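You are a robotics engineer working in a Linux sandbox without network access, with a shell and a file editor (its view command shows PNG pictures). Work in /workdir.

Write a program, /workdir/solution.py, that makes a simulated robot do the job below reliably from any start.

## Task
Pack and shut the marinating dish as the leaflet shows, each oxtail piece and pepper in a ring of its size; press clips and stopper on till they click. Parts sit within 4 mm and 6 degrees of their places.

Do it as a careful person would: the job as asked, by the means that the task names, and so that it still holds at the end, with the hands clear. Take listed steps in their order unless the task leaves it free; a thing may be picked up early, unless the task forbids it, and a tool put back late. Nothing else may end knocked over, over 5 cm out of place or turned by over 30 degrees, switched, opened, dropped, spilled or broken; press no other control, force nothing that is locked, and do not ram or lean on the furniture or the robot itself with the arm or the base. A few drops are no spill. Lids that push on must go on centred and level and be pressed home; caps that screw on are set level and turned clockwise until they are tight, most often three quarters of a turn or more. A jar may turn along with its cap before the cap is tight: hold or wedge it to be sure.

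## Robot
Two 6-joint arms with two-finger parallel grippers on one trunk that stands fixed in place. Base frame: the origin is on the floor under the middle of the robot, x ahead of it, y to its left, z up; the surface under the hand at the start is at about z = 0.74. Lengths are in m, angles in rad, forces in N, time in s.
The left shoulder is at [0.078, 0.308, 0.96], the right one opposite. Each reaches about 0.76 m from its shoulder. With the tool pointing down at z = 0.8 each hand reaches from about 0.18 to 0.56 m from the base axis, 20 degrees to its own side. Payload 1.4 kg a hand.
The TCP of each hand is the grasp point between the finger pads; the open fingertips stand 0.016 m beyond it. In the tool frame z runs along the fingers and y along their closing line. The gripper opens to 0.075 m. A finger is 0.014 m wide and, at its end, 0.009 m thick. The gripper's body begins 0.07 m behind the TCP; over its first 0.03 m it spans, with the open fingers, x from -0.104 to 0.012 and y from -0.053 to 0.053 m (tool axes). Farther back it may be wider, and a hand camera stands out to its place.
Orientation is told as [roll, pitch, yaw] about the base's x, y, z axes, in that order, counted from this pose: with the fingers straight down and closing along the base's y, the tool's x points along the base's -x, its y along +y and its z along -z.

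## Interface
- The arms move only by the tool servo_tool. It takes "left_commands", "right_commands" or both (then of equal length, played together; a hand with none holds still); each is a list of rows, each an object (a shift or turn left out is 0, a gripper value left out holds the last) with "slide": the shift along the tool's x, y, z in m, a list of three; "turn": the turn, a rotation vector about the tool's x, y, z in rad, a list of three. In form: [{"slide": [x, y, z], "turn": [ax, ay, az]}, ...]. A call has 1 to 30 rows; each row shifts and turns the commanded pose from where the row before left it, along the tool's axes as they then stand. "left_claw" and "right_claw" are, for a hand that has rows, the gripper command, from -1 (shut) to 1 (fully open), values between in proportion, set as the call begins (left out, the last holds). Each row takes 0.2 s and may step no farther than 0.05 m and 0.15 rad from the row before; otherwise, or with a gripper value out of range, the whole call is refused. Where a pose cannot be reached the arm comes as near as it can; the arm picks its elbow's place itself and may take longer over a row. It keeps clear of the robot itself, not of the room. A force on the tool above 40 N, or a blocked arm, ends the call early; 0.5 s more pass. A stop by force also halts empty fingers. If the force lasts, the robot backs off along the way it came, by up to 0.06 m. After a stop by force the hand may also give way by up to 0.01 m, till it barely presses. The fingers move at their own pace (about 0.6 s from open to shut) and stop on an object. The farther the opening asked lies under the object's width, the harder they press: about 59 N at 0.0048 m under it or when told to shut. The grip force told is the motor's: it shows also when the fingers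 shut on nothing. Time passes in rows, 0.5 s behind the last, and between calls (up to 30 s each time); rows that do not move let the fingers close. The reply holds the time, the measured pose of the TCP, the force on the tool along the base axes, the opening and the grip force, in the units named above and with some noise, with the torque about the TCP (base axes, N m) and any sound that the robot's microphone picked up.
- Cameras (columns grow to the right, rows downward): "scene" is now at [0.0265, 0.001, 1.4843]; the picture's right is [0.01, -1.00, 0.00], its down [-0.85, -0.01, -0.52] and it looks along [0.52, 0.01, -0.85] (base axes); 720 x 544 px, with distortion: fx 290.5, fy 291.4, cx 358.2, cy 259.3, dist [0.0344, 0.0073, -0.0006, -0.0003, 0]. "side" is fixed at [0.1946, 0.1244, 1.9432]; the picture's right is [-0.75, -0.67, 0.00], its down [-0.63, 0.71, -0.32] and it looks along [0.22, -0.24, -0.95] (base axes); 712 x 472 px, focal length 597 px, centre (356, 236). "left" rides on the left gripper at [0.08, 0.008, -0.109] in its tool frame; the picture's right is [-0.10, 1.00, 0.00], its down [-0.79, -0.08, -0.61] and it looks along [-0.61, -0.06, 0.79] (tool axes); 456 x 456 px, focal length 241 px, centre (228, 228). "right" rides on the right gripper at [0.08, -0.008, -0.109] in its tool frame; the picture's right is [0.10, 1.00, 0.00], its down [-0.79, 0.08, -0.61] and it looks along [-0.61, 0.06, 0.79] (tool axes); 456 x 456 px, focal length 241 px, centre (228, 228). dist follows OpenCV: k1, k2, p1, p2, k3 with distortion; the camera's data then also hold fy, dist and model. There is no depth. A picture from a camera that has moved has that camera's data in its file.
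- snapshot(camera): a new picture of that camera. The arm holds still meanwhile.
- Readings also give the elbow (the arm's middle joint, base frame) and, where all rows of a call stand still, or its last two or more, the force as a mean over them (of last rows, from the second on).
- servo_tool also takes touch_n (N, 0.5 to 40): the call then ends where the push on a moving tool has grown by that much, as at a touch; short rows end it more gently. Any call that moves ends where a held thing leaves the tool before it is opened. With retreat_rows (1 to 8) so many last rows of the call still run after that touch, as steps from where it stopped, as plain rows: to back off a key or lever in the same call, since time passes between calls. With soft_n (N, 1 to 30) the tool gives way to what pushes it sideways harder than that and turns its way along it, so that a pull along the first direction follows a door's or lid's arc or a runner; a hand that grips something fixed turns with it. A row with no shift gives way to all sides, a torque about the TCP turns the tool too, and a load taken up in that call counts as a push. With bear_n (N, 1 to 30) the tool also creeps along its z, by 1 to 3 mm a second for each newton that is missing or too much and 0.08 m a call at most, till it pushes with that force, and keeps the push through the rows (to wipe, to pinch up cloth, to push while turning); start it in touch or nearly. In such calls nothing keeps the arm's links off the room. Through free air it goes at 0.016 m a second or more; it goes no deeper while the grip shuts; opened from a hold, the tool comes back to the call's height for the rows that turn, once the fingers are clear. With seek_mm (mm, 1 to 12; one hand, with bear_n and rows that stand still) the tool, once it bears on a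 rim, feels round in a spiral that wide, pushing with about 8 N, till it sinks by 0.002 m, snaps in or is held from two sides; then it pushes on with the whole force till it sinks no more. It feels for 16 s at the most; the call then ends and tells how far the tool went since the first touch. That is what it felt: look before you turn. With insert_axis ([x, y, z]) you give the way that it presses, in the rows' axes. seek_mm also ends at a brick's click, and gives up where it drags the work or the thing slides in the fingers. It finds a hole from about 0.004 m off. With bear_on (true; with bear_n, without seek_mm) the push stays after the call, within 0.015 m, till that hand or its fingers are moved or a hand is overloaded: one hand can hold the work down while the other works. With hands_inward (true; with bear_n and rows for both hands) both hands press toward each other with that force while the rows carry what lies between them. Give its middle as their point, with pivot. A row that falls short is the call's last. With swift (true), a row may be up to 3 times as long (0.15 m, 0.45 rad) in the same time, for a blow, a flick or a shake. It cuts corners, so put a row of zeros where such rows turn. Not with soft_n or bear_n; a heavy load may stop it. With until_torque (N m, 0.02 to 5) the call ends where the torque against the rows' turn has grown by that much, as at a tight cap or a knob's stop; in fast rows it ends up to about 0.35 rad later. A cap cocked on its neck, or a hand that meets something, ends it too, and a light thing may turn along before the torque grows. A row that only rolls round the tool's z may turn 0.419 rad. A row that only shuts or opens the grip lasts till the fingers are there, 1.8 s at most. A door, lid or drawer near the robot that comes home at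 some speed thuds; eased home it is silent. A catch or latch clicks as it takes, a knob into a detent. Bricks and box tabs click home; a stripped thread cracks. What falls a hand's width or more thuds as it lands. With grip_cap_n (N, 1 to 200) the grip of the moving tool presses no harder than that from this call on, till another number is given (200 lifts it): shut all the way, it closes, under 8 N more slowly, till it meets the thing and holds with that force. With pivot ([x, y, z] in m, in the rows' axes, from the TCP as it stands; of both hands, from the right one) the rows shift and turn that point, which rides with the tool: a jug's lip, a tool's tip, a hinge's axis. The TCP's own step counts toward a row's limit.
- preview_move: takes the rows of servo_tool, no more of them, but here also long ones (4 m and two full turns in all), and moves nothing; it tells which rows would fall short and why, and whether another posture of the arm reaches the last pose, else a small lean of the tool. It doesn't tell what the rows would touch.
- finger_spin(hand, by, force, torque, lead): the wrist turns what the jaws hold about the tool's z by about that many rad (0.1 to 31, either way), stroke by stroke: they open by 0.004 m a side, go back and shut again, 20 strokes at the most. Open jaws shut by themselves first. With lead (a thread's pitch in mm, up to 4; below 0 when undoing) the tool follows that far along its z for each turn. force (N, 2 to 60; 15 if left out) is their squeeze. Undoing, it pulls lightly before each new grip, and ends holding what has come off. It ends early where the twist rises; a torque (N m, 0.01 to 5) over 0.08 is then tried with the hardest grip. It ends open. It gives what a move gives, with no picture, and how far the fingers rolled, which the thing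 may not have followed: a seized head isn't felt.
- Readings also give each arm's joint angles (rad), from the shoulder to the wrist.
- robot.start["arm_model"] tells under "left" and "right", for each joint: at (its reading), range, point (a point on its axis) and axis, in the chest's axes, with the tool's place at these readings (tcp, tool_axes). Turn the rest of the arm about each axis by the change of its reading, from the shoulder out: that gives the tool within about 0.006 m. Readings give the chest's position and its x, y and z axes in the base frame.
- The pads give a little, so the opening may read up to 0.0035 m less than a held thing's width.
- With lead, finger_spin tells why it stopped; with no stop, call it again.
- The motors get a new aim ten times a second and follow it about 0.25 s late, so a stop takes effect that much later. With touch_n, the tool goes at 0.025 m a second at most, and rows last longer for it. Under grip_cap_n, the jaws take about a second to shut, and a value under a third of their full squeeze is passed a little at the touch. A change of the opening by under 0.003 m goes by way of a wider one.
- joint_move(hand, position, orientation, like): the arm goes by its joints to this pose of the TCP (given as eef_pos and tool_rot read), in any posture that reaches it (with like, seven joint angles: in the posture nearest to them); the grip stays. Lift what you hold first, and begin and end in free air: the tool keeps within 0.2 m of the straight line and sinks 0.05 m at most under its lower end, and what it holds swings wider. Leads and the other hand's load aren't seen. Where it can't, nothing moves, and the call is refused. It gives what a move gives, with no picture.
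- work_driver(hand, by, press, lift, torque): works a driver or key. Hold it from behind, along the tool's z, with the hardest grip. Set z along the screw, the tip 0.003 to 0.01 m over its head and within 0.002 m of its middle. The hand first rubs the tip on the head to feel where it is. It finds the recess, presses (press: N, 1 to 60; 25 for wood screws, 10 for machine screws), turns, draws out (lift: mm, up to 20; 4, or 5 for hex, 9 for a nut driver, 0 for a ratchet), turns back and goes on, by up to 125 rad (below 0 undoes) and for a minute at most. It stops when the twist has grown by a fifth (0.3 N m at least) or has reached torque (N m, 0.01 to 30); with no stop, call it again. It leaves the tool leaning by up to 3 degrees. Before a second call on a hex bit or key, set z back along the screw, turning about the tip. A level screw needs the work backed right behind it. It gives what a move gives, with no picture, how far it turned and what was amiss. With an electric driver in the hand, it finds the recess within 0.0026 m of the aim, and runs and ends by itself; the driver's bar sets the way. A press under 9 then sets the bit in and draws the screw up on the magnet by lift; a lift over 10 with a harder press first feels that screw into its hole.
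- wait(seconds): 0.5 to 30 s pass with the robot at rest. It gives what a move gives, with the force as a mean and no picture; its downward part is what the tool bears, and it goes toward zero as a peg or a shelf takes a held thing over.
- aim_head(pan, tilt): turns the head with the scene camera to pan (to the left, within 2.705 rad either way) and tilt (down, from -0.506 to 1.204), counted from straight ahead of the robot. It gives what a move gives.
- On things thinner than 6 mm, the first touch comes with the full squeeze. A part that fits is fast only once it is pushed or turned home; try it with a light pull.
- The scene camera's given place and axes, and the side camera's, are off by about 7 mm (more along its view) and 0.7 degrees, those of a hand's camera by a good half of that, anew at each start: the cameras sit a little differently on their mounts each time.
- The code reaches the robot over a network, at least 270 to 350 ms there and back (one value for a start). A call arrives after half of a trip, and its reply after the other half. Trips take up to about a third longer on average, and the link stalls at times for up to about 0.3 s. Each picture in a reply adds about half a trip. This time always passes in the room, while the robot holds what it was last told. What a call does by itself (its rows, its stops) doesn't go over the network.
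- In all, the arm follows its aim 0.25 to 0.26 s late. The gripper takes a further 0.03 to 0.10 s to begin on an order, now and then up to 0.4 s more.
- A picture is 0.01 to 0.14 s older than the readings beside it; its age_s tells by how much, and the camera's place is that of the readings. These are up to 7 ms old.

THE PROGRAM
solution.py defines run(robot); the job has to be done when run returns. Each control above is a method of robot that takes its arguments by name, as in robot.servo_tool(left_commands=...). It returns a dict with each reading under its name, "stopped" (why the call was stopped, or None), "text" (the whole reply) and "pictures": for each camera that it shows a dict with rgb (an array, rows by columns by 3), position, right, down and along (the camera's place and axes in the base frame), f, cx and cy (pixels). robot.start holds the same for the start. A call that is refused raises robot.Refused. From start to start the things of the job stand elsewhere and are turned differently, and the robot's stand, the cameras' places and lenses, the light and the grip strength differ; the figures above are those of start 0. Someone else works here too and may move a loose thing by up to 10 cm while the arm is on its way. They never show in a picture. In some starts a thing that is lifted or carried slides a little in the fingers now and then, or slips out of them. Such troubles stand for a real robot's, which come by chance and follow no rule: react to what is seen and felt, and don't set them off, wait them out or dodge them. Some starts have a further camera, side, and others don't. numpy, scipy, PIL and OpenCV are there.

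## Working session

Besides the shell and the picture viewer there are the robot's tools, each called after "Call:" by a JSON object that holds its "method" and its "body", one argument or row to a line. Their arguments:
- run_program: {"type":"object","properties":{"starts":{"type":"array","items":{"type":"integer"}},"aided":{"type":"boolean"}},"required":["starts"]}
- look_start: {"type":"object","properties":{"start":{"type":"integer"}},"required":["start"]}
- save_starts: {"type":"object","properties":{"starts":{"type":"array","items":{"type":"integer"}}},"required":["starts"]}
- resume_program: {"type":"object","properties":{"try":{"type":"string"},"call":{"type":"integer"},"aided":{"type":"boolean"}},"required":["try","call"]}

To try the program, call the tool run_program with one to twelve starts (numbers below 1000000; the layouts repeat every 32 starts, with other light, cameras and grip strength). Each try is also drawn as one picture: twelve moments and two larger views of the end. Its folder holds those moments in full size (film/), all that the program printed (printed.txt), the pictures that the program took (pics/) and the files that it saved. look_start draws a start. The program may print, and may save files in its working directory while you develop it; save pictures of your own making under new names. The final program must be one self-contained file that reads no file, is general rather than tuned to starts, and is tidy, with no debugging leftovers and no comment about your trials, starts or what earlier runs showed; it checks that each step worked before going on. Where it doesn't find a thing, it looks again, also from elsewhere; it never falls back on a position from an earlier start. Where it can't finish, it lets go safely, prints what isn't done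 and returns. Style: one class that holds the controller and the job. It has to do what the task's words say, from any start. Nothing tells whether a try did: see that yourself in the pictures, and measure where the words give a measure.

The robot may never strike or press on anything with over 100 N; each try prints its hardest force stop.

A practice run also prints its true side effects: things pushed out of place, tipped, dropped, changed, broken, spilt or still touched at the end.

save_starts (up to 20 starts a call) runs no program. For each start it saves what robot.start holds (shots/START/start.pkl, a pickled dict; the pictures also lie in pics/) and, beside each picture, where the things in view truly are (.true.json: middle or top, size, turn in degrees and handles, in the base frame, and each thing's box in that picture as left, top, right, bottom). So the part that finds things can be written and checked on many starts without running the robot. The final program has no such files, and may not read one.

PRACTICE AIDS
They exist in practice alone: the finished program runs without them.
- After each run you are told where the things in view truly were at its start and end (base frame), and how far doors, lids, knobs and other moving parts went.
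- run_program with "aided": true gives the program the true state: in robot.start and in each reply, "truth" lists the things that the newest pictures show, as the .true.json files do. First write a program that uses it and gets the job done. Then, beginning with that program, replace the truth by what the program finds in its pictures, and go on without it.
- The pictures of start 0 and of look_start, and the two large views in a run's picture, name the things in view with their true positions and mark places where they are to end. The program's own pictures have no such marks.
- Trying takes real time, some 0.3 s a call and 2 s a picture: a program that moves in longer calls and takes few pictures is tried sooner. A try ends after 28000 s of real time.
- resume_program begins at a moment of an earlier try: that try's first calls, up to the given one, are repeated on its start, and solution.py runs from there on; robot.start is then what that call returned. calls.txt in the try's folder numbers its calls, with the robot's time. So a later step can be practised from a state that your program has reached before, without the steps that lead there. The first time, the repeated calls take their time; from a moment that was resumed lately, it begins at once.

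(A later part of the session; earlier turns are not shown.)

View /workdir/dev/img/m.png

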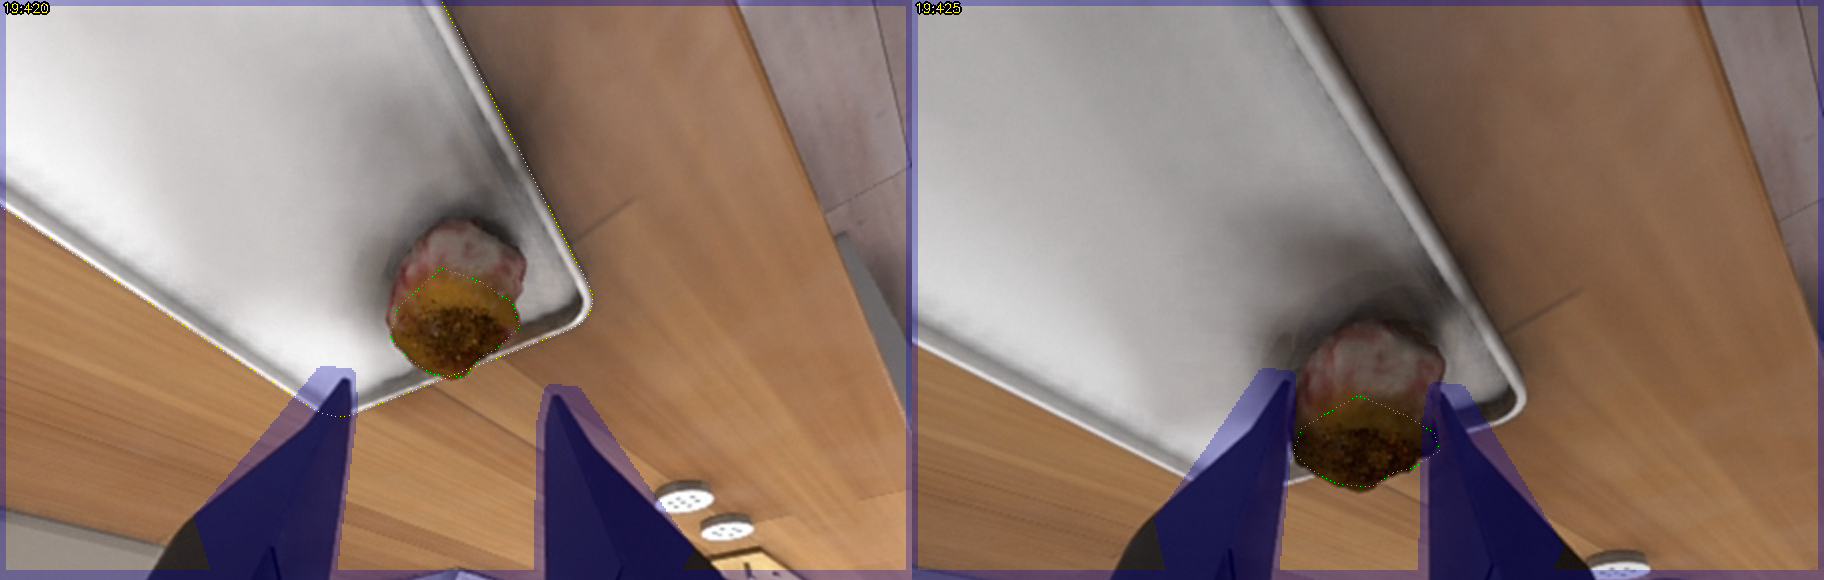

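```bash
cd /workdir/dev; wc src/*; cat src/c_robot.py
```

```text
   169   1030   7092 src/a_geom.py
   414   3368  24093 src/b_vision.py
   416   2736  21755 src/c_robot.py
   212   1425  12029 src/d_survey.py
   539   3665  31296 src/e_job.py
    72    294   5186 src/feas0.py
  1822  12518 101451 total


# ---------------------------------------------------------------- the controller and the job

@dataclass(eq=False)
class Thing:
    kind: Kind
    pose: np.ndarray
    size: float = 0.0               # of its patch, as long as a hand's camera has not told its kind
    seat: "Site" = None             # where it is in the dish, once it is there
    tries: int = 0                  # how often it was put there

    def blocks(self):
        return [Block(self.pose @ shift(x * MM, y * MM, (low + high) / 2 * MM),
                      np.array([half_x, half_y, (high - low) / 2]) * MM, corner * MM)
                for x, y, half_x, half_y, low, high, corner in self.kind.bulk]

    def hull(self):
        """Points round its bulk, in its own frame."""
        solids = [box(*bulk[:6]) if bulk[6] == 0 else lathe((bulk[2], bulk[4]), (bulk[2], bulk[5]), stretch=bulk[3] / bulk[2])[::2]
                  for bulk in self.kind.bulk]
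        if self.kind in (RACK, LID):
            solids += [np.linspace(solids[0][a], solids[0][b], 9) for a, b in ((0, 2), (2, 6), (6, 4), (4, 0))]
        return np.vstack(solids)


@dataclass(eq=False)
class Site:
    """A place to put a thing: on a host that it moves with, or on the table."""
    host: Thing
    offset: np.ndarray
    depth: float = 0.0              # how far the thing sinks in, from where it could first touch
    final: bool = False

    def pose(self):
        return self.host.pose @ self.offset if self.host else self.offset


@dataclass
class Carry:
    cost: float
    thing: Thing = None
    site: Site = None
    hand: str = None
    grip: Grip = None
    facing: float = 0.0             # the hand's turn on the thing
    tilt: float = 0.0               # its lean, fingers forward
    spin: float = 0.0               # the thing's turn on the site
    slide: np.ndarray = None        # where the dish is first dragged to, by this thing

    def grasp(self, shut=False):
        return self.grip.tool(self.facing, self.tilt, shut)


@dataclass
class Arm:
    aim: np.ndarray                 # the commanded pose
    mount: np.ndarray               # the camera in the tool's frame, as given
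    swing: float                    # the last reading of the first joint
    slack: float = 0.0              # where in its play that joint lies, from -1 to 1
    errors: np.ndarray = field(default_factory=lambda: USUAL_ERRORS.copy())
    calibrated: bool = False
    parked: bool = False
    holds: Thing = None             # its pose stays the one that it was taken from
    in_hand: np.ndarray = None      # the held thing in the tool's frame
    as_taken: np.ndarray = None     # the same, before it could slide
    held_gap: float = 0.0


# An arm's errors: six joint offsets, a step of its base, a step of its camera, and the play of its first joint.
USUAL_ERRORS = np.r_[0, 0, 0, 0.02, np.zeros(14), 0.002]
ERROR_SPREAD = np.r_[0.012, 0.015, 0.015, 0.05, 0.04, 0.05, [0.012] * 3, 0.012, 0.015, 0.001, [0.006] * 3, [0.007] * 3, 0.001]
OPEN_TIPS = np.array([[6.8, -39, 13.5], [6.8, 39, 13.5]]) * MM
YAWS = np.arange(24) * 15 * DEG
TILTS = np.array([-30, -22, -15, -8, 0, 8, 16, 23, 30, 36, 42, 48, 54]) * DEG
SPINS = turn(2, YAWS)
EASY = 6.0          # a carry that costs more is weighed against two easier ones
PATIENCE = 14       # moves without progress before the job is given up
SLIDES = [(r * math.cos(a), r * math.sin(a), yaw * DEG) for r in (0.025, 0.042) for a in YAWS[::2] for yaw in (0, -10, 10)]
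NUDGES = np.array([(0, 0), (0, 0), (1, 2), (-1, -2), (-1.5, 3.5), (1.5, -3.5)]) * MM     # tried in turn round a seat
HOVER = 0.045
STICTION = 0.0015   # by how much the first joint trails its command


class Setback(Exception):
    """A move did not go as planned; the step starts over with a fresh look. Things named after the message are lost."""


def camera_of(picture):
    pose = shift(*picture["position"])
    u, _, v = np.linalg.svd(np.c_[picture["right"], picture["down"], picture["along"]])
    pose[:3, :3] = u @ v
    return pose


def adjoint(pose):
    """Turns a small step in the axes of pose into the same step in the axes that pose is given in."""
    axes, (x, y, z) = pose[:3, :3], pose[:3, 3]
    return np.block([[axes, np.array([[0, -z, y], [z, 0, -x], [-y, x, 0]]) @ axes], [np.zeros((3, 3)), axes]])


class DishPacker:
    def __init__(self, robot):
        self.robot = robot
        self.state = dict(robot.start)
        self.arms = {}
        for hand in SIDE:
            read = self.reading(hand)
            mount = np.linalg.solve(read, camera_of(robot.start["pictures"][hand]))
            self.arms[hand] = Arm(read, mount, inverse(hand, read)[0])
        self.things = []
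        self.leaflets = []
        self.flanks = []
        self.heard = ""
        self.shunned = []               # (hand, pose) where a move went wrong
        self.food_checked = False
        self.slid = np.eye(4)           # the dish's pose, counted from where it stood

    # ------------------------------------------------------------ where the hands truly are

    def call(self, name, **arguments):
        reply = getattr(self.robot, name)(**arguments)
        self.state.update(reply)
        self.heard += str(reply.get("heard", ""))
        for hand, arm in self.arms.items():
            swing = inverse(hand, self.reading(hand))[0]
            if abs(swing - arm.swing) > 0.0003:
                arm.slack, arm.swing = np.clip(arm.slack - (swing - arm.swing) / USUAL_ERRORS[18], -1, 1), swing
        return reply

    def reading(self, hand):
        roll, pitch, yaw = self.state[hand + "_tool_rot"]
        return upright(*self.state[hand + "_eef_pos"], yaw) @ turn(1, pitch) @ turn(0, roll) @ DOWN

    def gap(self, hand):
        return self.state[hand + "_finger_gap"]

    @staticmethod
    def base(hand, errors):
        return shift(*SHOULDER[hand]) @ step(errors[6:12]) @ shift(*-SHOULDER[hand])

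    def true_tool(self, hand, q, slack, errors):
        return self.base(hand, errors) @ forward(hand, q + errors[:6] + np.eye(6)[0] * slack * errors[18])

    def tool(self, hand):
        arm = self.arms[hand]
        return self.true_tool(hand, inverse(hand, self.reading(hand)), arm.slack, arm.errors)

    def joints(self, hand, poses):
        """The joint readings at which the tool truly has these poses."""
        arm = self.arms[hand]
        q = inverse(hand, np.linalg.inv(self.base(hand, arm.errors)) @ poses)
        return q - arm.errors[:6] - np.eye(6)[0] * arm.slack * arm.errors[18]

    def strain(self, hand, poses, spare=1.0):
        """A cost that grows toward the joints' limits and is infinite where the poses are out of reach."""
        q = self.joints(hand, poses)
        room = np.minimum(q - LOWEST, HIGHEST - q).min(-1) - 0.07 * spare
        bend = q[..., 2] + min(self.arms[hand].errors[2], 0) - CRANK - 0.05 - 0.2 * spare
        return np.where((room < 0) | (bend < 0), np.inf, np.exp(-np.abs(room) / 0.1) + np.exp(-np.abs(bend) / 0.2))

    def room(self, hand, poses, gap, without=(), load=None, enough=0.05):
        """How far the gripper at these poses, with the points of its load, keeps from everything else."""
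        own = GRIPPER + GRIPPER_OPENS * gap
        points = spread_over(poses, own if load is None else np.vstack([own, load]))
        blocks = self.leaflets + self.flanks + [b for thing in self.things if thing not in without for b in thing.blocks()]
        least = clearance(points, blocks, enough)
        near = poses[:, 0, 3] < 0.36
        if near.any():
            x, y, z = np.moveaxis(spread_over(forward(hand, self.joints(hand, poses[near]).T), own), -1, 0)
            post = np.hypot(x - SHOULDER[hand][0], y - SHOULDER[hand][1]) - 0.072
            trunk = np.minimum(post, np.maximum.reduce([x - 0.16, z - 0.855, np.abs(y) - 0.44])).min(1)
            least[near] = np.minimum(least[near], np.maximum(2 * trunk, trunk))
        return least

    # ------------------------------------------------------------ moving

    def drive(self, hand, aims, rest=1, gap=None, **options):
        """Command these poses, one a row, then rest; False if the move was cut short."""
        arm = self.arms[hand]
        twists = [between(a, b) for a, b in zip([arm.aim] + aims, aims)]
        rows = [{"slide": t[:3].tolist(), "turn": t[3:].tolist()} for t in twists] + [{}] * rest
        if gap is not None:
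            options[hand + "_claw"] = float(np.clip(2 * gap / WIDEST - 1, -1, 1))
        for first in range(0, len(rows), 30):
            reply = self.call("servo_tool", **{hand + "_commands": rows[first:first + 30]}, **options)
            if reply["stopped"] or "out of reach" in reply["text"] or "would meet" in reply["text"]:
                arm.aim = self.reading(hand)
                return False
        arm.aim = aims[-1] if aims else arm.aim
        return True

    def lag(self, hand):
        return inverse(hand, self.arms[hand].aim) - inverse(hand, self.reading(hand))

    def glide(self, hand, poses, pace=0.035, end_lag=None, **options):
        """Lead the tool through these poses, starting and ending gently; pace is the longest row."""
        arm = self.arms[hand]
        now = inverse(hand, self.reading(hand))
        path = np.vstack([now, self.joints(hand, np.array(poses))])
        lag = self.lag(hand)
        swing = path[-1, 0] - now[0]
        if abs(swing) > 0.0008 and end_lag is None:
            lag[0] = math.copysign(max(STICTION, lag[0] * np.sign(swing)), swing)
        change = 0 if end_lag is None else end_lag - lag
        marks = [forward(hand, q) for q in path]
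        hops = np.array([between(a, b) for a, b in zip(marks, marks[1:])])
        rows = np.maximum(np.linalg.norm(hops[:, :3], axis=1) / pace, np.linalg.norm(hops[:, 3:], axis=1) / 0.125)
        rows = np.r_[0, np.cumsum(rows + 1e-6)]
        count = math.ceil(rows[-1] + 1.5 * min(rows[-1], 1.5) + np.abs(change).sum() / 0.05)
        speed = np.minimum(np.minimum(np.arange(count), np.arange(count)[::-1]) * 0.35 + 0.3, 1)
        share = np.cumsum(speed) / speed.sum()
        aims = [np.array([np.interp(s * rows[-1], rows, column) for column in path.T]) + lag + change * s
                for s in share]
        arm.parked = False
        return self.drive(hand, [forward(hand, q) for q in aims], **options)

    def straight(self, hand, goal, pace=0.02, **options):
        start = self.tool(hand)
        twist = between(start, goal)
        count = int(np.linalg.norm(twist[:3]) / 0.01) + 1
        return self.glide(hand, [start @ step(twist * (k + 1) / count) for k in range(count)], pace, **options)

    def lower(self, hand, goal, heights, **options):
        """Sink slowly to these heights over the goal; each stage takes out the miss of the one before."""
        for height in heights:
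            if not self.straight(hand, shift(z=height) @ goal, 0.007, **options):
                raise Setback("the " + hand + " hand met something on its way down")
        return self.height(hand, goal)

    def height(self, hand, goal):
        return self.tool(hand)[2, 3] - goal[2, 3]

    def touch_down(self, hand, goal, exact=True):
        """Sink till the held thing rests, and ease off; a miss to the side is made up for in another go."""
        aim = goal
        for again in (exact, exact, False):
            self.lower(hand, aim, (0.011,))
            lag = self.lag(hand)
            for depth in (-0.003, -0.007, -0.011):
                if self.lower(hand, aim, (depth,)) > depth + 0.0012:
                    break
            self.glide(hand, [self.tool(hand)], end_lag=lag)
            if not again or apart(self.tool(hand), goal) < 0.0012:
                return self.height(hand, goal)
            aim = shift(*(goal - self.tool(hand))[:2, 3]) @ aim
            self.straight(hand, shift(z=0.018) @ self.tool(hand))

    def push(self, hand, goal, lag, force, sway=0.0):
        """Bear down on what the tool has met over the goal, while a sideways force goes once round; then let up."""
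        q = self.joints(hand, shift(z=self.height(hand, goal)) @ goal)
        start, forces = inverse(hand, self.arms[hand].aim), [(0, 0, -force)]
        if sway:
            forces = [(sway * math.cos(a), sway * math.sin(a), -force) for a in np.arange(13) * 36 * DEG] + forces
        aims = q + lag + np.array(forces) @ give(hand, q).T
        aims = np.vstack([np.linspace(start, aims[0], 3 + int(np.abs(aims[0] - start).sum() / 0.07))[1:], aims[1:]])
        self.drive(hand, [forward(hand, aim) for aim in aims], 2)
        self.glide(hand, [self.tool(hand)], end_lag=lag)
        return self.height(hand, goal)

    def travel(self, hand, goal, gap=None):
        """Go to the goal through free air, in an arc about the shoulder that keeps a load level."""
        arm = self.arms[hand]

        def polar(pose):
            x, y, _ = pose[:3, 3] - SHOULDER[hand]
            yaw, pitch, roll = Rotation.from_matrix((pose @ DOWN)[:3, :3]).as_euler("ZYX")
            return np.array([math.atan2(y, x), math.hypot(x, y), pose[2, 3], wrap(yaw - math.atan2(y, x)), pitch, roll])

        def poses_through(keys):
            keys = np.vstack([np.linspace(a, b, 2 + int(np.abs((b - a) * (25, 70, 70, 9, 9, 9)).max()))[1:]
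                              for a, b in zip(keys, keys[1:])])
            poses = turn(2, keys[:, 0] + keys[:, 3]) @ turn(1, keys[:, 4]) @ turn(0, keys[:, 5]) @ DOWN
            poses[:, :2, 3] = SHOULDER[hand][:2] + keys[:, 1:2] * np.c_[np.cos(keys[:, 0]), np.sin(keys[:, 0])]
            poses[:, 2, 3] = keys[:, 2]
            return poses

        def raised(key, height, radius):
            top = np.r_[key[0], np.clip(key[1], 0.3, radius), max(key[2], height), key[3:]]
            return [key, key + (top - key) * (0, 0.15, 0.6, 0, 0, 0), top]

        first, last = polar(self.tool(hand)), polar(goal)
        load = apply(arm.in_hand, arm.holds.hull()) if arm.holds else None
        width = max(self.gap(hand), gap or 0)
        routes = [[first, last]] + [raised(first, height, radius) + raised(last, height, radius)[::-1]
                                    for radius in (0.7, 0.5, 0.44, 0.38, 0.32) for height in (0.86, 0.89, 0.93)]
        ends = self.room(hand, np.array([self.tool(hand), goal]), width, [arm.holds], load)
        best, most = None, -np.inf
        for keys in routes:
            poses = poses_through(keys)
            if np.isfinite(self.strain(hand, poses[1:-1], 0.0)).all():
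                away = [np.linalg.norm(poses[:, :3, 3] - end[:3, 3], axis=1) for end in (self.tool(hand), goal)]
                wanted = np.minimum(np.minimum(ends[0] + 0.15 * away[0], ends[1] + 0.15 * away[1]) - 0.003, 0.024)
                spare = (self.room(hand, poses, width, [arm.holds], load) - wanted).min()
                if spare > most:
                    best, most = poses, spare
                if spare > 0:
                    break
        if best is None or most < -0.012:
            raise Setback("no free way for the " + hand + " hand")
        if not self.glide(hand, best, 0.03 if arm.holds else 0.042, end_lag=0, gap=gap):
            raise Setback("the " + hand + " hand was stopped on its way")

    def park(self, hand):
        if not self.arms[hand].parked:
            self.travel(hand, upright(*SHOULDER[hand], -SIDE[hand] * 95 * DEG) @ shift(0.3) @ DOWN)
            self.arms[hand].parked = True

    # ------------------------------------------------------------ looking with a hand

    def look(self, hand):
        arm = self.arms[hand]
        picture = self.call("snapshot", camera=hand)["pictures"][hand]
        view = View(picture, None)
        view.joints, view.slack = inverse(hand, camera_of(picture) @ np.linalg.inv(arm.mount)), arm.slack
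        view.tool = self.true_tool(hand, view.joints, view.slack, arm.errors)
        view.camera = view.tool @ arm.mount @ step(arm.errors[12:18])
        for side in (1, -1):
            finger = apply(view.tool, (FINGER + (0, self.gap(hand) / 2, 0)) * (1, side, 1))
            view.hide(finger[:8])
            view.hide(finger[4:])
        view.hidden[285:] = 1
        return view

    def viewpoints(self, hand, points, margin=0.03):
        """Tool poses from which the camera sees these points, and a cost for each."""
        arm = self.arms[hand]
        middle = points.mean(0)
        mount = arm.mount @ step(arm.errors[12:18])
        x, y, _ = middle - SHOULDER[hand]
        yaw, tilt, roll, distance = (a.ravel() for a in np.meshgrid(
            np.arange(-105, 106, 15) * DEG, np.arange(-25, 36, 12) * DEG, np.array([-18, 0, 18]) * DEG,
            [0.17, 0.21, 0.25, 0.30, 0.36]))
        poses = turn(2, math.atan2(y, x) + yaw) @ turn(1, -tilt) @ turn(0, roll) @ DOWN
        ray = mount[:3, :3] @ (0, -0.44, 0.9)
        poses[:, :3, 3] = middle - (poses[:, :3, :3] @ (mount[:3, 3] + ray * distance[:, None])[..., None])[..., 0]
        cameras = poses @ mount
        local = (points - cameras[:, None, :3, 3]) @ cameras[:, :3, :3]
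        right, down = local[..., 0] / local[..., 2], local[..., 1] / local[..., 2]
        in_view = ((np.abs(right) < 0.88) & (down > -0.88) & (down < -0.17) & (local[..., 2] > 0)).mean(1)
        slant = np.arccos(np.clip((cameras[:, 2, 3] - middle[2]) / distance, -1, 1))
        cost = 4 * (1 - in_view) + (slant / (40 * DEG)) ** 2 + distance / 0.12 + self.strain(hand, poses)
        keep = np.argsort(cost)[:min(500, np.isfinite(cost).sum())]
        if len(keep):
            load = apply(arm.in_hand, arm.holds.hull()) if arm.holds else None
            keep = keep[self.room(hand, poses[keep], WIDEST, [arm.holds], load) > margin]
        if not len(keep):
            raise Setback("no place to look from")
        return poses[keep], cost[keep]

    def go_and_look(self, hand, points, unlike=(), margin=0.03, near=None):
        """Take a picture of these points, from a posture unlike those of the given views and near the given pose."""
        poses, cost = self.viewpoints(hand, points, margin)
        q = self.joints(hand, poses)
        cost = cost + (0.3 if near is None else 1.0) * np.abs(q - self.joints(hand, self.tool(hand) if near is None else near)).max(1)
        for view in unlike:
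            cost = cost + 4 * np.exp(-np.linalg.norm((q - view.joints) * (2, 1, 1, 1.5, 2, 1), axis=1) ** 2 / 1.2)
        self.travel(hand, poses[cost.argmin()], None if self.arms[hand].holds else WIDEST)
        return self.look(hand)

    # ------------------------------------------------------------ learning an arm's errors

    def learn(self, hand, landmark, sights, tips):
        """Solve for the arm's errors from its sights of the landmark and of the fingertips."""
        arm = self.arms[hand]

        def misses(x):
            mount = arm.mount @ step(x[12:18])
            out = [(x[:19] - USUAL_ERRORS) / ERROR_SPREAD, x[19:] / (0.002, 0.002, 0.0005, 0.001, 0.001, 0.01)]
            for q, slack, seen, whiten in sights:
                out.append(whiten @ between(self.true_tool(hand, q, slack, x) @ mount @ seen, landmark @ step(x[19:])))
            if tips is not None:
                local = apply(np.linalg.inv(mount), OPEN_TIPS)
                out.append((local[:, :2] / local[:, 2:] - tips).ravel() / 0.003)
            return np.concatenate(out)

        x = least_squares(misses, np.r_[arm.errors, np.zeros(6)], x_scale=0.01, loss="soft_l1", f_scale=2.5,
                          ftol=1e-4, max_nfev=12).x
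        arm.errors = x[:19]
        return landmark @ step(x[19:])

    def rack_from_head(self):
        view, rack = self.survey(), self.one(RACK)
        guess = search(RACK, view, rack.pose, 0.03, np.arange(-6, 7, 2) * DEG, 0.002)
        return fit(RACK, view, guess, [0.01, 0.01, 1e-4, 1e-4, 1e-4, 0.1], (3, 2, 2)).pose

    def calibrate(self, hand):
        """Look at the rack in several postures and at the fingertips, to learn where hand and camera truly are."""
        arm, before, rack = self.arms[hand], self.rack_from_head(), self.one(RACK)
        landmark, looks = rack.pose if rack.seat else before, self.guise(rack, alone=True)
        arm.errors, pose = USUAL_ERRORS.copy(), landmark
        views, sights, tips = [], [], None
        while len(sights) < 6:
            if len(views) - len(sights) >= 4:
                raise Setback("the " + hand + " camera cannot make out the rack")
            view = self.go_and_look(hand, apply(pose, box(0, 0, 105, 65, PLATE, PLATE)), views, 0.03 if len(sights) > 1 else 0.045)
            views.append(view)
            guess = search(self.guise(rack), view, pose, 0.05, np.arange(-12, 13, 3) * DEG, 0.005)
            spread = [0.02, 0.02, 0.02, 0.07, 0.07, 0.1]
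            guess = fit(self.guise(rack), view, guess, spread, (12, 10, 8, 5, 3)).pose
            sight = fit(looks, view, guess, spread, (5, 3, 2, 2))
            if sight.holes < 8 or sight.support < 0.45:
                continue
            seen = np.linalg.solve(view.camera, sight.pose)
            wobble = adjoint(np.linalg.inv(seen)) * np.repeat([0.4 * MM, 0.12 * DEG], 3)
            spread = np.linalg.inv(sight.weight + np.eye(6)) + wobble @ wobble.T
            sights.append((view.joints, view.slack, seen, np.linalg.cholesky(np.linalg.inv(spread)).T))
            if len(sights) >= 5 and (pixels := fingertips([v.rgb for v in views])) is not None:
                tips = (pixels - view.centre) / view.focal
            pose = self.learn(hand, landmark, sights, tips)
        moved = between(before, self.rack_from_head())
        if np.linalg.norm(moved[:2]) > 0.004 or abs(moved[5]) > 2 * DEG:
            arm.errors = USUAL_ERRORS.copy()
            raise Setback("the rack was moved while the " + hand + " hand looked at it")
        arm.calibrated = True
```

```bash
cd /workdir/dev; cat src/e_job.py | head -420
```

```text
    # ------------------------------------------------------------ planning a carry

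    def rise(self, pose):
        """How far a thing must be lifted from this pose before it can be moved sideways."""
        return max(HOVER, TABLE + RIM * MM + 0.02 - pose[2, 3]) if self.in_dish(pose) else HOVER

    def options(self, thing, pose, makeshifts=False):
        """For each hand and grip, the cost of each turn (rows) and tilt (columns) of the hand at that pose."""
        tables = {}
        for hand in SIDE:
            for grip in (grip for grip in thing.kind.grips if makeshifts or not grip.plain):
                poses = pose @ grip.tool(YAWS[:, None], TILTS[None])
                cost = self.strain(hand, poses) + self.strain(hand, shift(z=self.rise(pose)) @ poses, 0.6)
                cost = (cost + grip.cost) / 2 + (TILTS / (25 * DEG)) ** 2
                for failed in (pose for who, pose in self.shunned if who == hand):
                    near = np.linalg.norm(poses[..., :2, 3] - failed[:2, 3], axis=-1) < 0.04
                    cost += 2.5 * near * np.exp(((poses[..., :3, :3] * failed[:3, :3]).sum((-1, -2)) - 3) / 0.1)
                cost[~np.isin(ANY, grip.turns if grip.plain else ANY)] = np.inf
                reached = np.isfinite(cost)
                if reached.any():
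                    room = self.room(hand, poses[reached], (grip.width + grip.spare) * MM, [thing], enough=0.02) - MM
                    cost[reached] += np.where(room < 0, np.inf, 4 * np.exp(-np.abs(room) / 0.004))
                    tables[hand, grip] = cost
        return tables

    def seatings(self, thing, seat):
        """The options at a seat: the flatter the camera looks past a small thing, the less it sees of the seat."""
        slant = 0 if thing.kind in FLAT else 2 * (np.maximum(34 * DEG + TILTS, 0) / (52 * DEG)) ** 6
        return {key: cost + slant for key, cost in self.options(thing, seat.pose()).items()}

    def carries(self, thing, site, taking, leaving, turns=(0,)):
        """The cheapest carry for each turn of the thing at its source (rows) and on the site (columns)."""
        best = np.full((len(turns), 24), Carry(np.inf))
        for hand, grip in (key for key in taking if (key[0], key[1].plain or key[1]) in leaving):
            facing = np.array(grip.turns)
            source = taking[hand, grip][(facing + np.array(turns)[:, None]) % 24]
            goal = leaving[hand, grip.plain or grip][(facing + np.arange(24)[:, None]) % 24]
            cost = (source[:, None] + goal[None]).reshape(len(turns), 24, -1)
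            for row, col in np.argwhere(np.isfinite(cost.min(-1))):
                i, j = divmod(cost[row, col].argmin(), len(TILTS))
                if cost[row, col].min() < best[row, col].cost:
                    best[row, col] = Carry(cost[row, col].min(), thing, site, hand, grip, YAWS[facing[i]], TILTS[j], YAWS[col])
        return best

    def direct(self, thing, seat, taking):
        """The cheapest single carry to this seat; a thing that is nearly on it keeps its heading."""
        turns = list(thing.kind.turns)
        if self.nearly_on(thing, seat):
            turns = [min(turns, key=lambda k: abs(wrap(heading(seat.pose()) + YAWS[k] - heading(thing.pose))))]
        carries = self.carries(thing, seat, taking, self.seatings(thing, seat))
        return min(carries[0, turns], key=lambda carry: carry.cost)

    @staticmethod
    def nearly_on(thing, seat):
        return seat.final and apart(thing.pose, seat.pose()) < 0.015

    def resting_places(self, view, thing, takers, leavers):
        """Free places between the hands, each with the turns in which the thing fits there."""
        rim = thing.hull() * (1, 1, 0)
        rim = rim * (1 + 0.012 / np.linalg.norm(rim, axis=1, keepdims=True))
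        cells = np.rint((rim @ SPINS[:, :3, :3].transpose(0, 2, 1))[..., 1::-1] / CELL).astype(int)
        places = []
        for colour, height in (("wood", TABLE), ("white", TABLE + 0.004)):
            free = view.chart(colour, height)
            if colour == "wood":
                own = view.on_level(view.pixels(apply(thing.pose, thing.hull() * 1.1)), height)[:, :2] - CHART[0, 0, :2]
                cv2.fillConvexPoly(free, cv2.convexHull(np.rint(own / CELL).astype(np.int32)), 1)
            else:
                free &= np.any([Block(tray.pose, np.array([0.108, 0.065, 1])).distance(CHART) < 0 for tray in self.all(TRAY)], 0)
            room = cv2.distanceTransform(cv2.medianBlur(free, 3), cv2.DIST_L2, 3) * CELL
            for row, col in np.argwhere(room[::8, ::8] > np.abs(rim[:, 1]).max() * 0.9) * 8:
                covered = np.clip(cells + (row, col), 0, np.array(room.shape) - 1)
                fits = (room[covered[..., 0], covered[..., 1]] > 0).all(1)
                if fits.any():
                    places.append((Site(None, shift(*CHART[row, col, :2], height)), fits, 2 * math.exp(-room[row, col] / 0.03)))
        if thing.kind is RACK:
            crosswise = np.abs(np.sin(YAWS)) > 0.85
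            places += [(Site(self.one(DISH), shift(x, 0, RIM * MM)), crosswise, 0.5) for x in (-0.03, 0.0, 0.03)]

        def effort(place):
            reach = {hand: np.linalg.norm(place[0].pose()[:2, 3] - SHOULDER[hand][:2]) for hand in SIDE}
            return place[2] + sum(min(((reach[hand] - 0.36) / 0.17) ** 2 for hand in hands) for hands in (takers, leavers))

        chosen = []
        for place in sorted(places, key=effort):
            if len(chosen) < 12 and all(place[0].host or apart(place[0].pose(), c[0].pose()) > 0.03 for c in chosen):
                chosen.append(place)
        return chosen

    def relay(self, view, thing, seat):
        """The first of two carries that bring the thing to its seat, with the cost of both."""
        taking, leaving = self.options(thing, thing.pose, True), self.seatings(thing, seat)
        takers, leavers = ({hand for (hand, _), cost in tables.items() if np.isfinite(cost).any()} for tables in (taking, leaving))
        best = Carry(np.inf)
        for site, fits, _ in self.resting_places(view, thing, takers, leavers) if takers and leavers else []:
            there = self.options(thing, site.pose())
            second = self.carries(thing, seat, there, leaving, ANY)
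            for k, first in enumerate(self.carries(thing, site, taking, there)[0]):
                cost = first.cost + min(carry.cost for carry in second[k, list(thing.kind.turns)])
                if fits[k] and cost < best.cost:
                    best = replace(first, cost=cost)
        return best

    def slide_for(self, thing, seats):
        """The short slide of the dish, by the rack's tab or the lid's knob, that best frees a thing caught beside it."""
        dish, best = self.one(DISH), Carry(np.inf)
        handle = next((top for top in self.all(LID) + self.all(RACK) if top.seat), None)
        if handle is None or self.in_dish(thing.pose) or min(block.distance(thing.pose[:3, 3]) for block in dish.blocks()) > 0.12:
            return best
        start, taking = dish.pose, self.options(handle, handle.pose)
        rim = np.vstack([np.linspace(box(*bulk[:6]), np.roll(box(*bulk[:6]), 2, 0), 12).reshape(-1, 3) for bulk in DISH.bulk])
        rim = rim * (1, 1, 0) + (0, 0, 0.012)
        others = self.leaflets + [block for other in self.things if not other.seat and other is not dish for block in other.blocks()]
        for x, y, yaw in SLIDES:
            end = start @ np.linalg.inv(self.slid) @ upright(x, y, 0, yaw)
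            way = np.array([start @ step(between(start, end) * share) for share in (0, 0.33, 0.67, 1)])
            room = clearance(spread_over(way, rim), others, 0.012)
            if room[1:].min() < min(0.008, room[0]) or end[0, 3] < start[0, 3] - 0.005 or apart(start, end) < 0.012:
                continue
            self.update(dish, end)
            drag = self.carries(handle, handle.seat, taking, self.options(handle, handle.pose))[0, 0]
            freed = min(cost.min() for cost in [np.array([np.inf]), *self.options(thing, thing.pose, True).values()])
            placing = sum(min(cost.min() for cost in [np.array([40.0]), *self.options(thing, seat.pose()).values()]) for seat in seats)
            cost = drag.cost / 2 + freed + placing / len(seats) / 2 + abs(yaw) / (8 * DEG) + apart(start, end) / 0.04
            if cost < best.cost:
                spin = math.pi * round(wrap(heading(handle.pose) - heading(end)) / math.pi)
                best = replace(drag, cost=cost, spin=spin, slide=end)
            self.update(dish, start)
        return best

    def plan(self, things, seats):
        """The next carry: of a fair match of things to seats the hardest first, and by way of a resting place if need be."""
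        direct = np.empty((len(things), len(seats)), object)
        for i, thing in enumerate(things):
            taking = self.options(thing, thing.pose)
            for j, seat in enumerate(seats):
                direct[i, j] = self.direct(thing, seat, taking)
                if self.nearly_on(thing, seat) and np.isfinite(direct[i, j].cost):
                    return direct[i, j]
        costs = np.array([[min(carry.cost, 30.0) for carry in row] for row in direct])
        pairs = sorted(zip(*linear_sum_assignment(costs)), key=lambda pair: (costs[pair] > EASY, -costs[pair]))
        view = self.survey() if costs[pairs[0]] > EASY else None
        for i, j in pairs:
            best = direct[i, j]
            if best.cost > EASY:
                relay = self.relay(view, things[i], seats[j])
                best = relay if relay.cost + 0.5 < best.cost else best
            if np.isfinite(best.cost):
                return best
        best = min((self.slide_for(thing, seats) for thing in things), key=lambda carry: carry.cost)
        if not np.isfinite(best.cost):
            raise Setback("no hand can bring the " + things[0].kind.name + " to its place")
        return best

    # ------------------------------------------------------------ taking and putting

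    def above(self, hand, pose, gap, least, without=()):
        """The lowest pose straight over this one that is in reach and well clear of everything."""
        poses = np.array([shift(z=least + extra) @ pose for extra in (0, 0.012, 0.024, 0.036)])
        poses = poses[:max(1, np.isfinite(self.strain(hand, poses, 0.5)).sum())]
        return poses[np.minimum(self.room(hand, poses, gap, without), 0.018).argmax()]

    def opening(self, carry, goal):
        """The opening that leaves most room on both sides of the fingers, and the room outside them."""
        width = carry.grip.width + carry.grip.spare
        gaps = np.minimum((width + np.array([8, 4, 0])) * MM, WIDEST)
        room = np.array([self.room(carry.hand, goal[None], gap, [carry.thing])[0] for gap in gaps])
        best = np.minimum(room, (gaps - (width - 8) * MM) / 2).argmax()
        return gaps[best], room[best]

    def grasp(self, carry):
        """Close the fingers on the thing; False if a close look shows it so changed that a new plan is needed."""
        hand, thing = carry.hand, carry.thing
        if thing.kind in FLAT and carry.site.host and not self.in_dish(thing.pose):
            self.host_in_view(hand, carry.site.host, near=carry.site.pose() @ turn(2, carry.spin) @ carry.grasp())
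        kind, before = thing.kind, thing.pose
        gap, _ = self.opening(carry, before @ carry.grasp())
        self.travel(hand, self.above(hand, before @ carry.grasp(), gap, self.rise(before), [thing]), gap)
        view = self.look(hand)
        pose = self.look_closely(view, thing)
        if pose is None:
            raise Setback("the " + kind.name + " is not where it was seen", thing)
        if kind is RACK and self.in_dish(before) and not thing.seat:
            self.update(self.one(DISH), thing.pose @ np.linalg.solve(before, self.one(DISH).pose))
        for other in self.things:
            if other is not thing and not other.seat and not thing.seat and not self.in_dish(pose):
                if min(block.distance(pose[:3, 3]) for block in other.blocks()) < 0.07:
                    self.look_closely(view, other, 0.018)
        turned = wrap(heading(pose) - heading(before))
        if kind is SMALL or kind is LARGE and (carry.grip.turns == ANY or abs(wrap(turned, math.pi)) < 15 * DEG):
            carry.facing, carry.spin, turned = carry.facing - turned, carry.spin + turned, 0.0
        goal = shift(z=pose[2, 3] - thing.pose[2, 3]) @ thing.pose @ carry.grasp()
        gap, room = self.opening(carry, goal)
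        if (thing.kind is not kind or apart(pose, before) > 0.014 or abs(turned) > 12 * DEG
                or not np.isfinite(self.strain(hand, goal, 0.4)) or room < 0):
            return False
        self.close_on(carry, goal, gap, np.linalg.inv(carry.grasp(shut=True)))
        if kind in OXTAIL:
            self.check_hold(hand, self.look(hand), resting=True)
        return True

    def close_on(self, carry, goal, gap, in_hand):
        """Sink to the goal, where the thing has the given pose in the tool's frame, and shut the fingers."""
        hand, thing, arm = carry.hand, carry.thing, self.arms[carry.hand]
        if self.lower(hand, goal, (0.036, 0.013, 0), gap=gap) > 0.006:
            raise Setback("the hand does not get down to the " + thing.kind.name)
        self.drive(hand, [], 3, gap=0, grip_cap_n=thing.kind.force)
        if not 0.6 * carry.grip.width < self.gap(hand) / MM < carry.grip.width + 6:
            raise Setback("the fingers have not got the " + thing.kind.name)
        arm.holds, arm.held_gap = thing, self.gap(hand)
        x, _, z = between(self.tool(hand), goal)[:3]
        arm.in_hand = arm.as_taken = shift(x, 0, z) @ in_hand

    def held(self, hand):
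        return self.tool(hand) @ self.arms[hand].in_hand

    def lift(self, hand, height):
        if not self.straight(hand, shift(z=height) @ self.tool(hand)):
            raise Setback("the " + hand + " hand does not come up")

    def check_hold(self, hand, view, resting=False):
        """See how the held thing lies in the fingers now."""
        arm = self.arms[hand]
        thing, kind = arm.holds, arm.holds.kind
        if self.gap(hand) < arm.held_gap - 0.008:
            raise Setback("the " + kind.name + " has slipped out")
        guess = view.tool @ arm.in_hand
        along = np.kron(np.eye(2), guess[:3, :3].T @ view.tool[:3, :3])
        tips = 0.05 if kind in FLAT else 0.005
        across, twist = (0.0025, 0.15) if kind in OXTAIL else (0.0012, 0.025 if kind in FLAT else 0.006)
        spread = along @ np.diag([0.004, across, 0.002, tips / 3, tips, 0])
        spread = spread @ spread.T + np.diag([0, 0, 0, 1e-8, 1e-8, twist ** 2])
        looks, view = self.guise(thing), self.unobstructed(view, thing)
        start = search(looks, view, guess, 0.008, np.arange(-2, 3) * twist, 0.002)
        sight = fit(looks, view, guess, spread, (6, 5, 3, 2, 2), start)
        if sight.support < 0.4:
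            return
        if kind not in FLAT:        # the picture tells the bearing; the distance follows from the way the thing was taken
            middle, expected = (apply(pose, (0, 0, kind.patch[1] * MM)) for pose in (sight.pose, view.tool @ arm.as_taken))
            ray = (middle - view.camera[:3, 3]) / np.linalg.norm(middle - view.camera[:3, 3])
            slide = np.linalg.norm(np.cross(ray, expected - middle))
            weight = ray / np.square((1, 1, 0.1) if resting else (0.0012, 0.0012, 0.001 + slide))
            sight.pose = shift(*ray * (weight @ (expected - middle)) / (weight @ ray)) @ sight.pose
        arm.in_hand = np.linalg.solve(view.tool, sight.pose)
        arm.as_taken = arm.in_hand if resting else arm.as_taken

    def take_aim(self, carry, span=0.024):
        """Look at the held thing and at its host; return the tool's pose that has the thing on its site."""
        hand, host, arm = carry.hand, carry.site.host, self.arms[carry.hand]
        view = self.look(hand)
        self.check_hold(hand, view)
        site = carry.site.pose()
        if host and carry.thing.kind is not RACK:       # the rack hides the dish, which was looked at before
            pose = self.locate(view, host, span)
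            if pose is None:
                raise Setback("the " + host.kind.name + " is not where it was seen")
            self.update(host, pose)
            site = shift(*(pose @ carry.site.offset - carry.site.pose())[:3, 3]) @ carry.site.pose()
        if carry.thing.kind.turns == ANY:
            return shift(*(site - view.tool @ arm.in_hand)[:3, 3]) @ view.tool
        return site @ turn(2, carry.spin) @ np.linalg.inv(arm.in_hand)

    def release(self, hand):
        """Open the fingers and rise; return the pose in which the tool let go."""
        arm, tool = self.arms[hand], self.tool(hand)
        thing, arm.holds = arm.holds, None
        self.drive(hand, [], 3, gap=arm.held_gap + 0.011)
        self.straight(hand, shift(z=self.rise(tool @ arm.in_hand)) @ tool, end_lag=0)
        return tool

    def bring(self, carry):
        """Lift the thing and carry it to over its site; return the tool's pose that has it on the site."""
        hand, site, arm = carry.hand, carry.site.pose(), self.arms[carry.hand]
        self.lift(hand, self.rise(carry.thing.pose) + 0.005)
        self.travel(hand, shift(z=self.rise(site) + 0.004) @ site @ turn(2, carry.spin) @ np.linalg.inv(arm.in_hand))
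        return self.take_aim(carry)

    def drag(self, carry):
        """Slide the dish by the held thing, then draw back till the hand no longer pulls at it."""
        hand, dish = carry.hand, self.one(DISH)
        start, change = self.tool(hand), carry.slide @ np.linalg.inv(dish.pose)
        self.slid = self.slid @ np.linalg.solve(dish.pose, carry.slide)
        for _ in range(2):
            if not self.straight(hand, change @ start, 0.005):
                raise Setback("the dish does not slide")
        self.update(dish, self.tool(hand) @ np.linalg.inv(start) @ dish.pose)
        self.arms[hand].aim = self.reading(hand)
        if not any(clip.seat for clip in self.all(CLIP)):
            carry.thing.seat = None

    def settle(self, carry):
        """Set a thing that hangs just over its seat down in the middle of it."""
        hand = carry.hand
        goal = self.take_aim(carry, 0.009)
        height = self.touch_down(hand, goal)
        if height > 0.0045 and carry.thing.kind in FOOD:        # it may stand on the edge of its ring
            self.straight(hand, shift(z=0.018) @ goal)
            height = self.touch_down(hand, self.take_aim(carry, 0.009))
        if height > 0.013:
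            raise Setback("the " + carry.thing.kind.name + " does not go down")

    def insert(self, carry, goal):
        """Lead the rack or the lid past the dish's rim; where it catches, the torque tells on which side."""
        hand, depth, lid = carry.hand, carry.site.depth, carry.thing.kind is LID
        through = -0.004 if lid else depth - 0.016
        for sway in (0, 0, 3, 5):
            self.lower(hand, goal, (depth + 0.024, depth + 0.012))
            lag, free = self.lag(hand), self.state[hand + "_torque"]
            height = self.lower(hand, goal, (through,))
            x, y, _ = np.subtract(self.state[hand + "_torque"], free)
            if height > through + 0.008 and sway:
                self.push(hand, goal, lag, 3, sway)
                height = self.lower(hand, goal, (through,))
            if height < through + 0.008:
                break
            goal = shift(*np.array([y, -x]) * (0.0015 if lid else 0.0025) / (math.hypot(x, y) + 0.01)) @ goal
        if lid:
            self.push(hand, goal, lag, 3, 2)
            self.push(hand, goal, lag, 12)
        elif height > through + 0.008 or self.lower(hand, goal, (0.024,)) > 0.033 or self.touch_down(hand, goal) > 0.013:
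            raise Setback("the rack does not go in")

    def clicked(self):
        return self.heard.rfind("snap") > self.heard.rfind("pop")

    def click(self, carry, goal):
        """Lead a clip or the stopper in by sight, and press till it clicks."""
        hand, depth, self.heard = carry.hand, carry.site.depth, ""

        def aim(nudge):
            return shift(*carry.site.pose()[:3, :2] @ nudge) @ self.take_aim(carry, 0.004)

        for nudge in NUDGES:
            self.lower(hand, goal, (depth + 0.015, depth + 0.006))
            goal = aim(nudge)
            if apart(goal, self.tool(hand)) > 0.0015:
                self.lower(hand, goal, (depth + 0.003,))
            lag = self.lag(hand)
            if self.lower(hand, goal, (depth - 0.008,)) < depth - 0.003 and not self.clicked():
                goal = aim(nudge)
                self.lower(hand, goal, (-0.003,))
                for force, sway in ((4, 0), (3, 2), (3, 3.5), (12, 0)):
                    if not self.clicked():
                        self.push(hand, goal, lag, force, sway)
            if self.clicked():
                carry.thing.seat = carry.site
                return self.glide(hand, [self.tool(hand)], end_lag=lag)
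            self.straight(hand, shift(z=depth + 0.022) @ goal, 0.01, end_lag=lag)
        raise Setback("the " + carry.thing.kind.name + " does not click")

    def put(self, carry):
        hand, site, kind = carry.hand, carry.site, carry.thing.kind
        if carry.slide is not None:
            self.drag(carry)
        elif kind in FOOD + (RACK,) and self.nearly_on(carry.thing, site):
            self.lift(hand, 0.018)
            self.settle(carry)
        elif not site.final:
            self.touch_down(hand, self.bring(carry), exact=False)
        elif kind in FOOD:
            self.lower(hand, self.bring(carry), (site.depth + 0.005, 0.017))
            self.settle(carry)
        else:
            (self.insert if kind in FLAT else self.click)(carry, self.bring(carry))
        self.stand(carry.thing, site.pose() @ turn(2, heading(self.held(hand)) - heading(site.pose())))
        return self.release(hand)

    def correct(self, carry, tool):
        """Take the thing again just as it was let go, and move it by as much as it is off its seat."""
        hand, thing, site = carry.hand, carry.thing, carry.site.pose()
        seat = site @ turn(2, self.spin_on(site, thing))
        gap, _ = self.opening(carry, tool)
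        self.travel(hand, self.above(hand, tool, gap, self.rise(thing.pose), [thing]), gap)
        self.close_on(carry, tool, gap, np.linalg.solve(tool, thing.pose))
        self.lift(hand, 0.014)
        self.touch_down(hand, seat @ np.linalg.inv(self.arms[hand].in_hand))
        self.stand(thing, seat)
        return self.release(hand)

    # ------------------------------------------------------------ checking

    def host_in_view(self, hand, host, view=None, near=None, points=None):
        """A picture of the host and its pose in it; if the given picture will not do, others are taken."""
        views = []
        while len(views) < 3:
            if view is None:
                whole = apply(self.one(DISH).pose, box(0, 0, 140, 82, 45, 45))
                view = self.go_and_look(hand, whole if points is None or views else points, views, near=near)
            pose = self.locate(view, host)
            if pose is not None:
                self.update(host, pose)
                return view, pose
            views, view = views + [view], None
        raise Setback("the " + host.kind.name + " is not where it was seen")

    @staticmethod
    def spin_on(seat, thing):
        """The turn on the seat that is nearest to the thing's heading among those that leave it well placed."""
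        turned = heading(thing.pose) - heading(seat)
        return turned if thing.kind.turns == ANY else turned - wrap(turned, math.pi)

    def measure(self, view, host_pose, thing, site):
        """How far the thing is from its site in this picture, as a step in the site's axes; None if it is not seen."""
        place, spin = host_pose @ site.offset, turn(2, self.spin_on(site.pose(), thing))
        known, thing.pose = thing.pose, place @ spin
        pose = self.locate(view, thing, 0.015, free=True)
        thing.pose = known
        if pose is None:
            return None
        miss = between(place @ spin, pose)
        self.stand(thing, site.pose() @ spin @ upright(miss[0], miss[1], 0, miss[5]))
        return miss

    @staticmethod
    def sits(kind, miss, leeway):
        highest = miss[2] + abs(miss[3]) * 0.078 + abs(miss[4]) * 0.12
        off = np.linalg.norm(miss[:2])
        if kind is LID:
            return off < 0.0032 and highest < 0.0045
        return off < leeway if kind in FOOD else off + 0.04 * abs(miss[5]) < leeway and highest < 0.009
```

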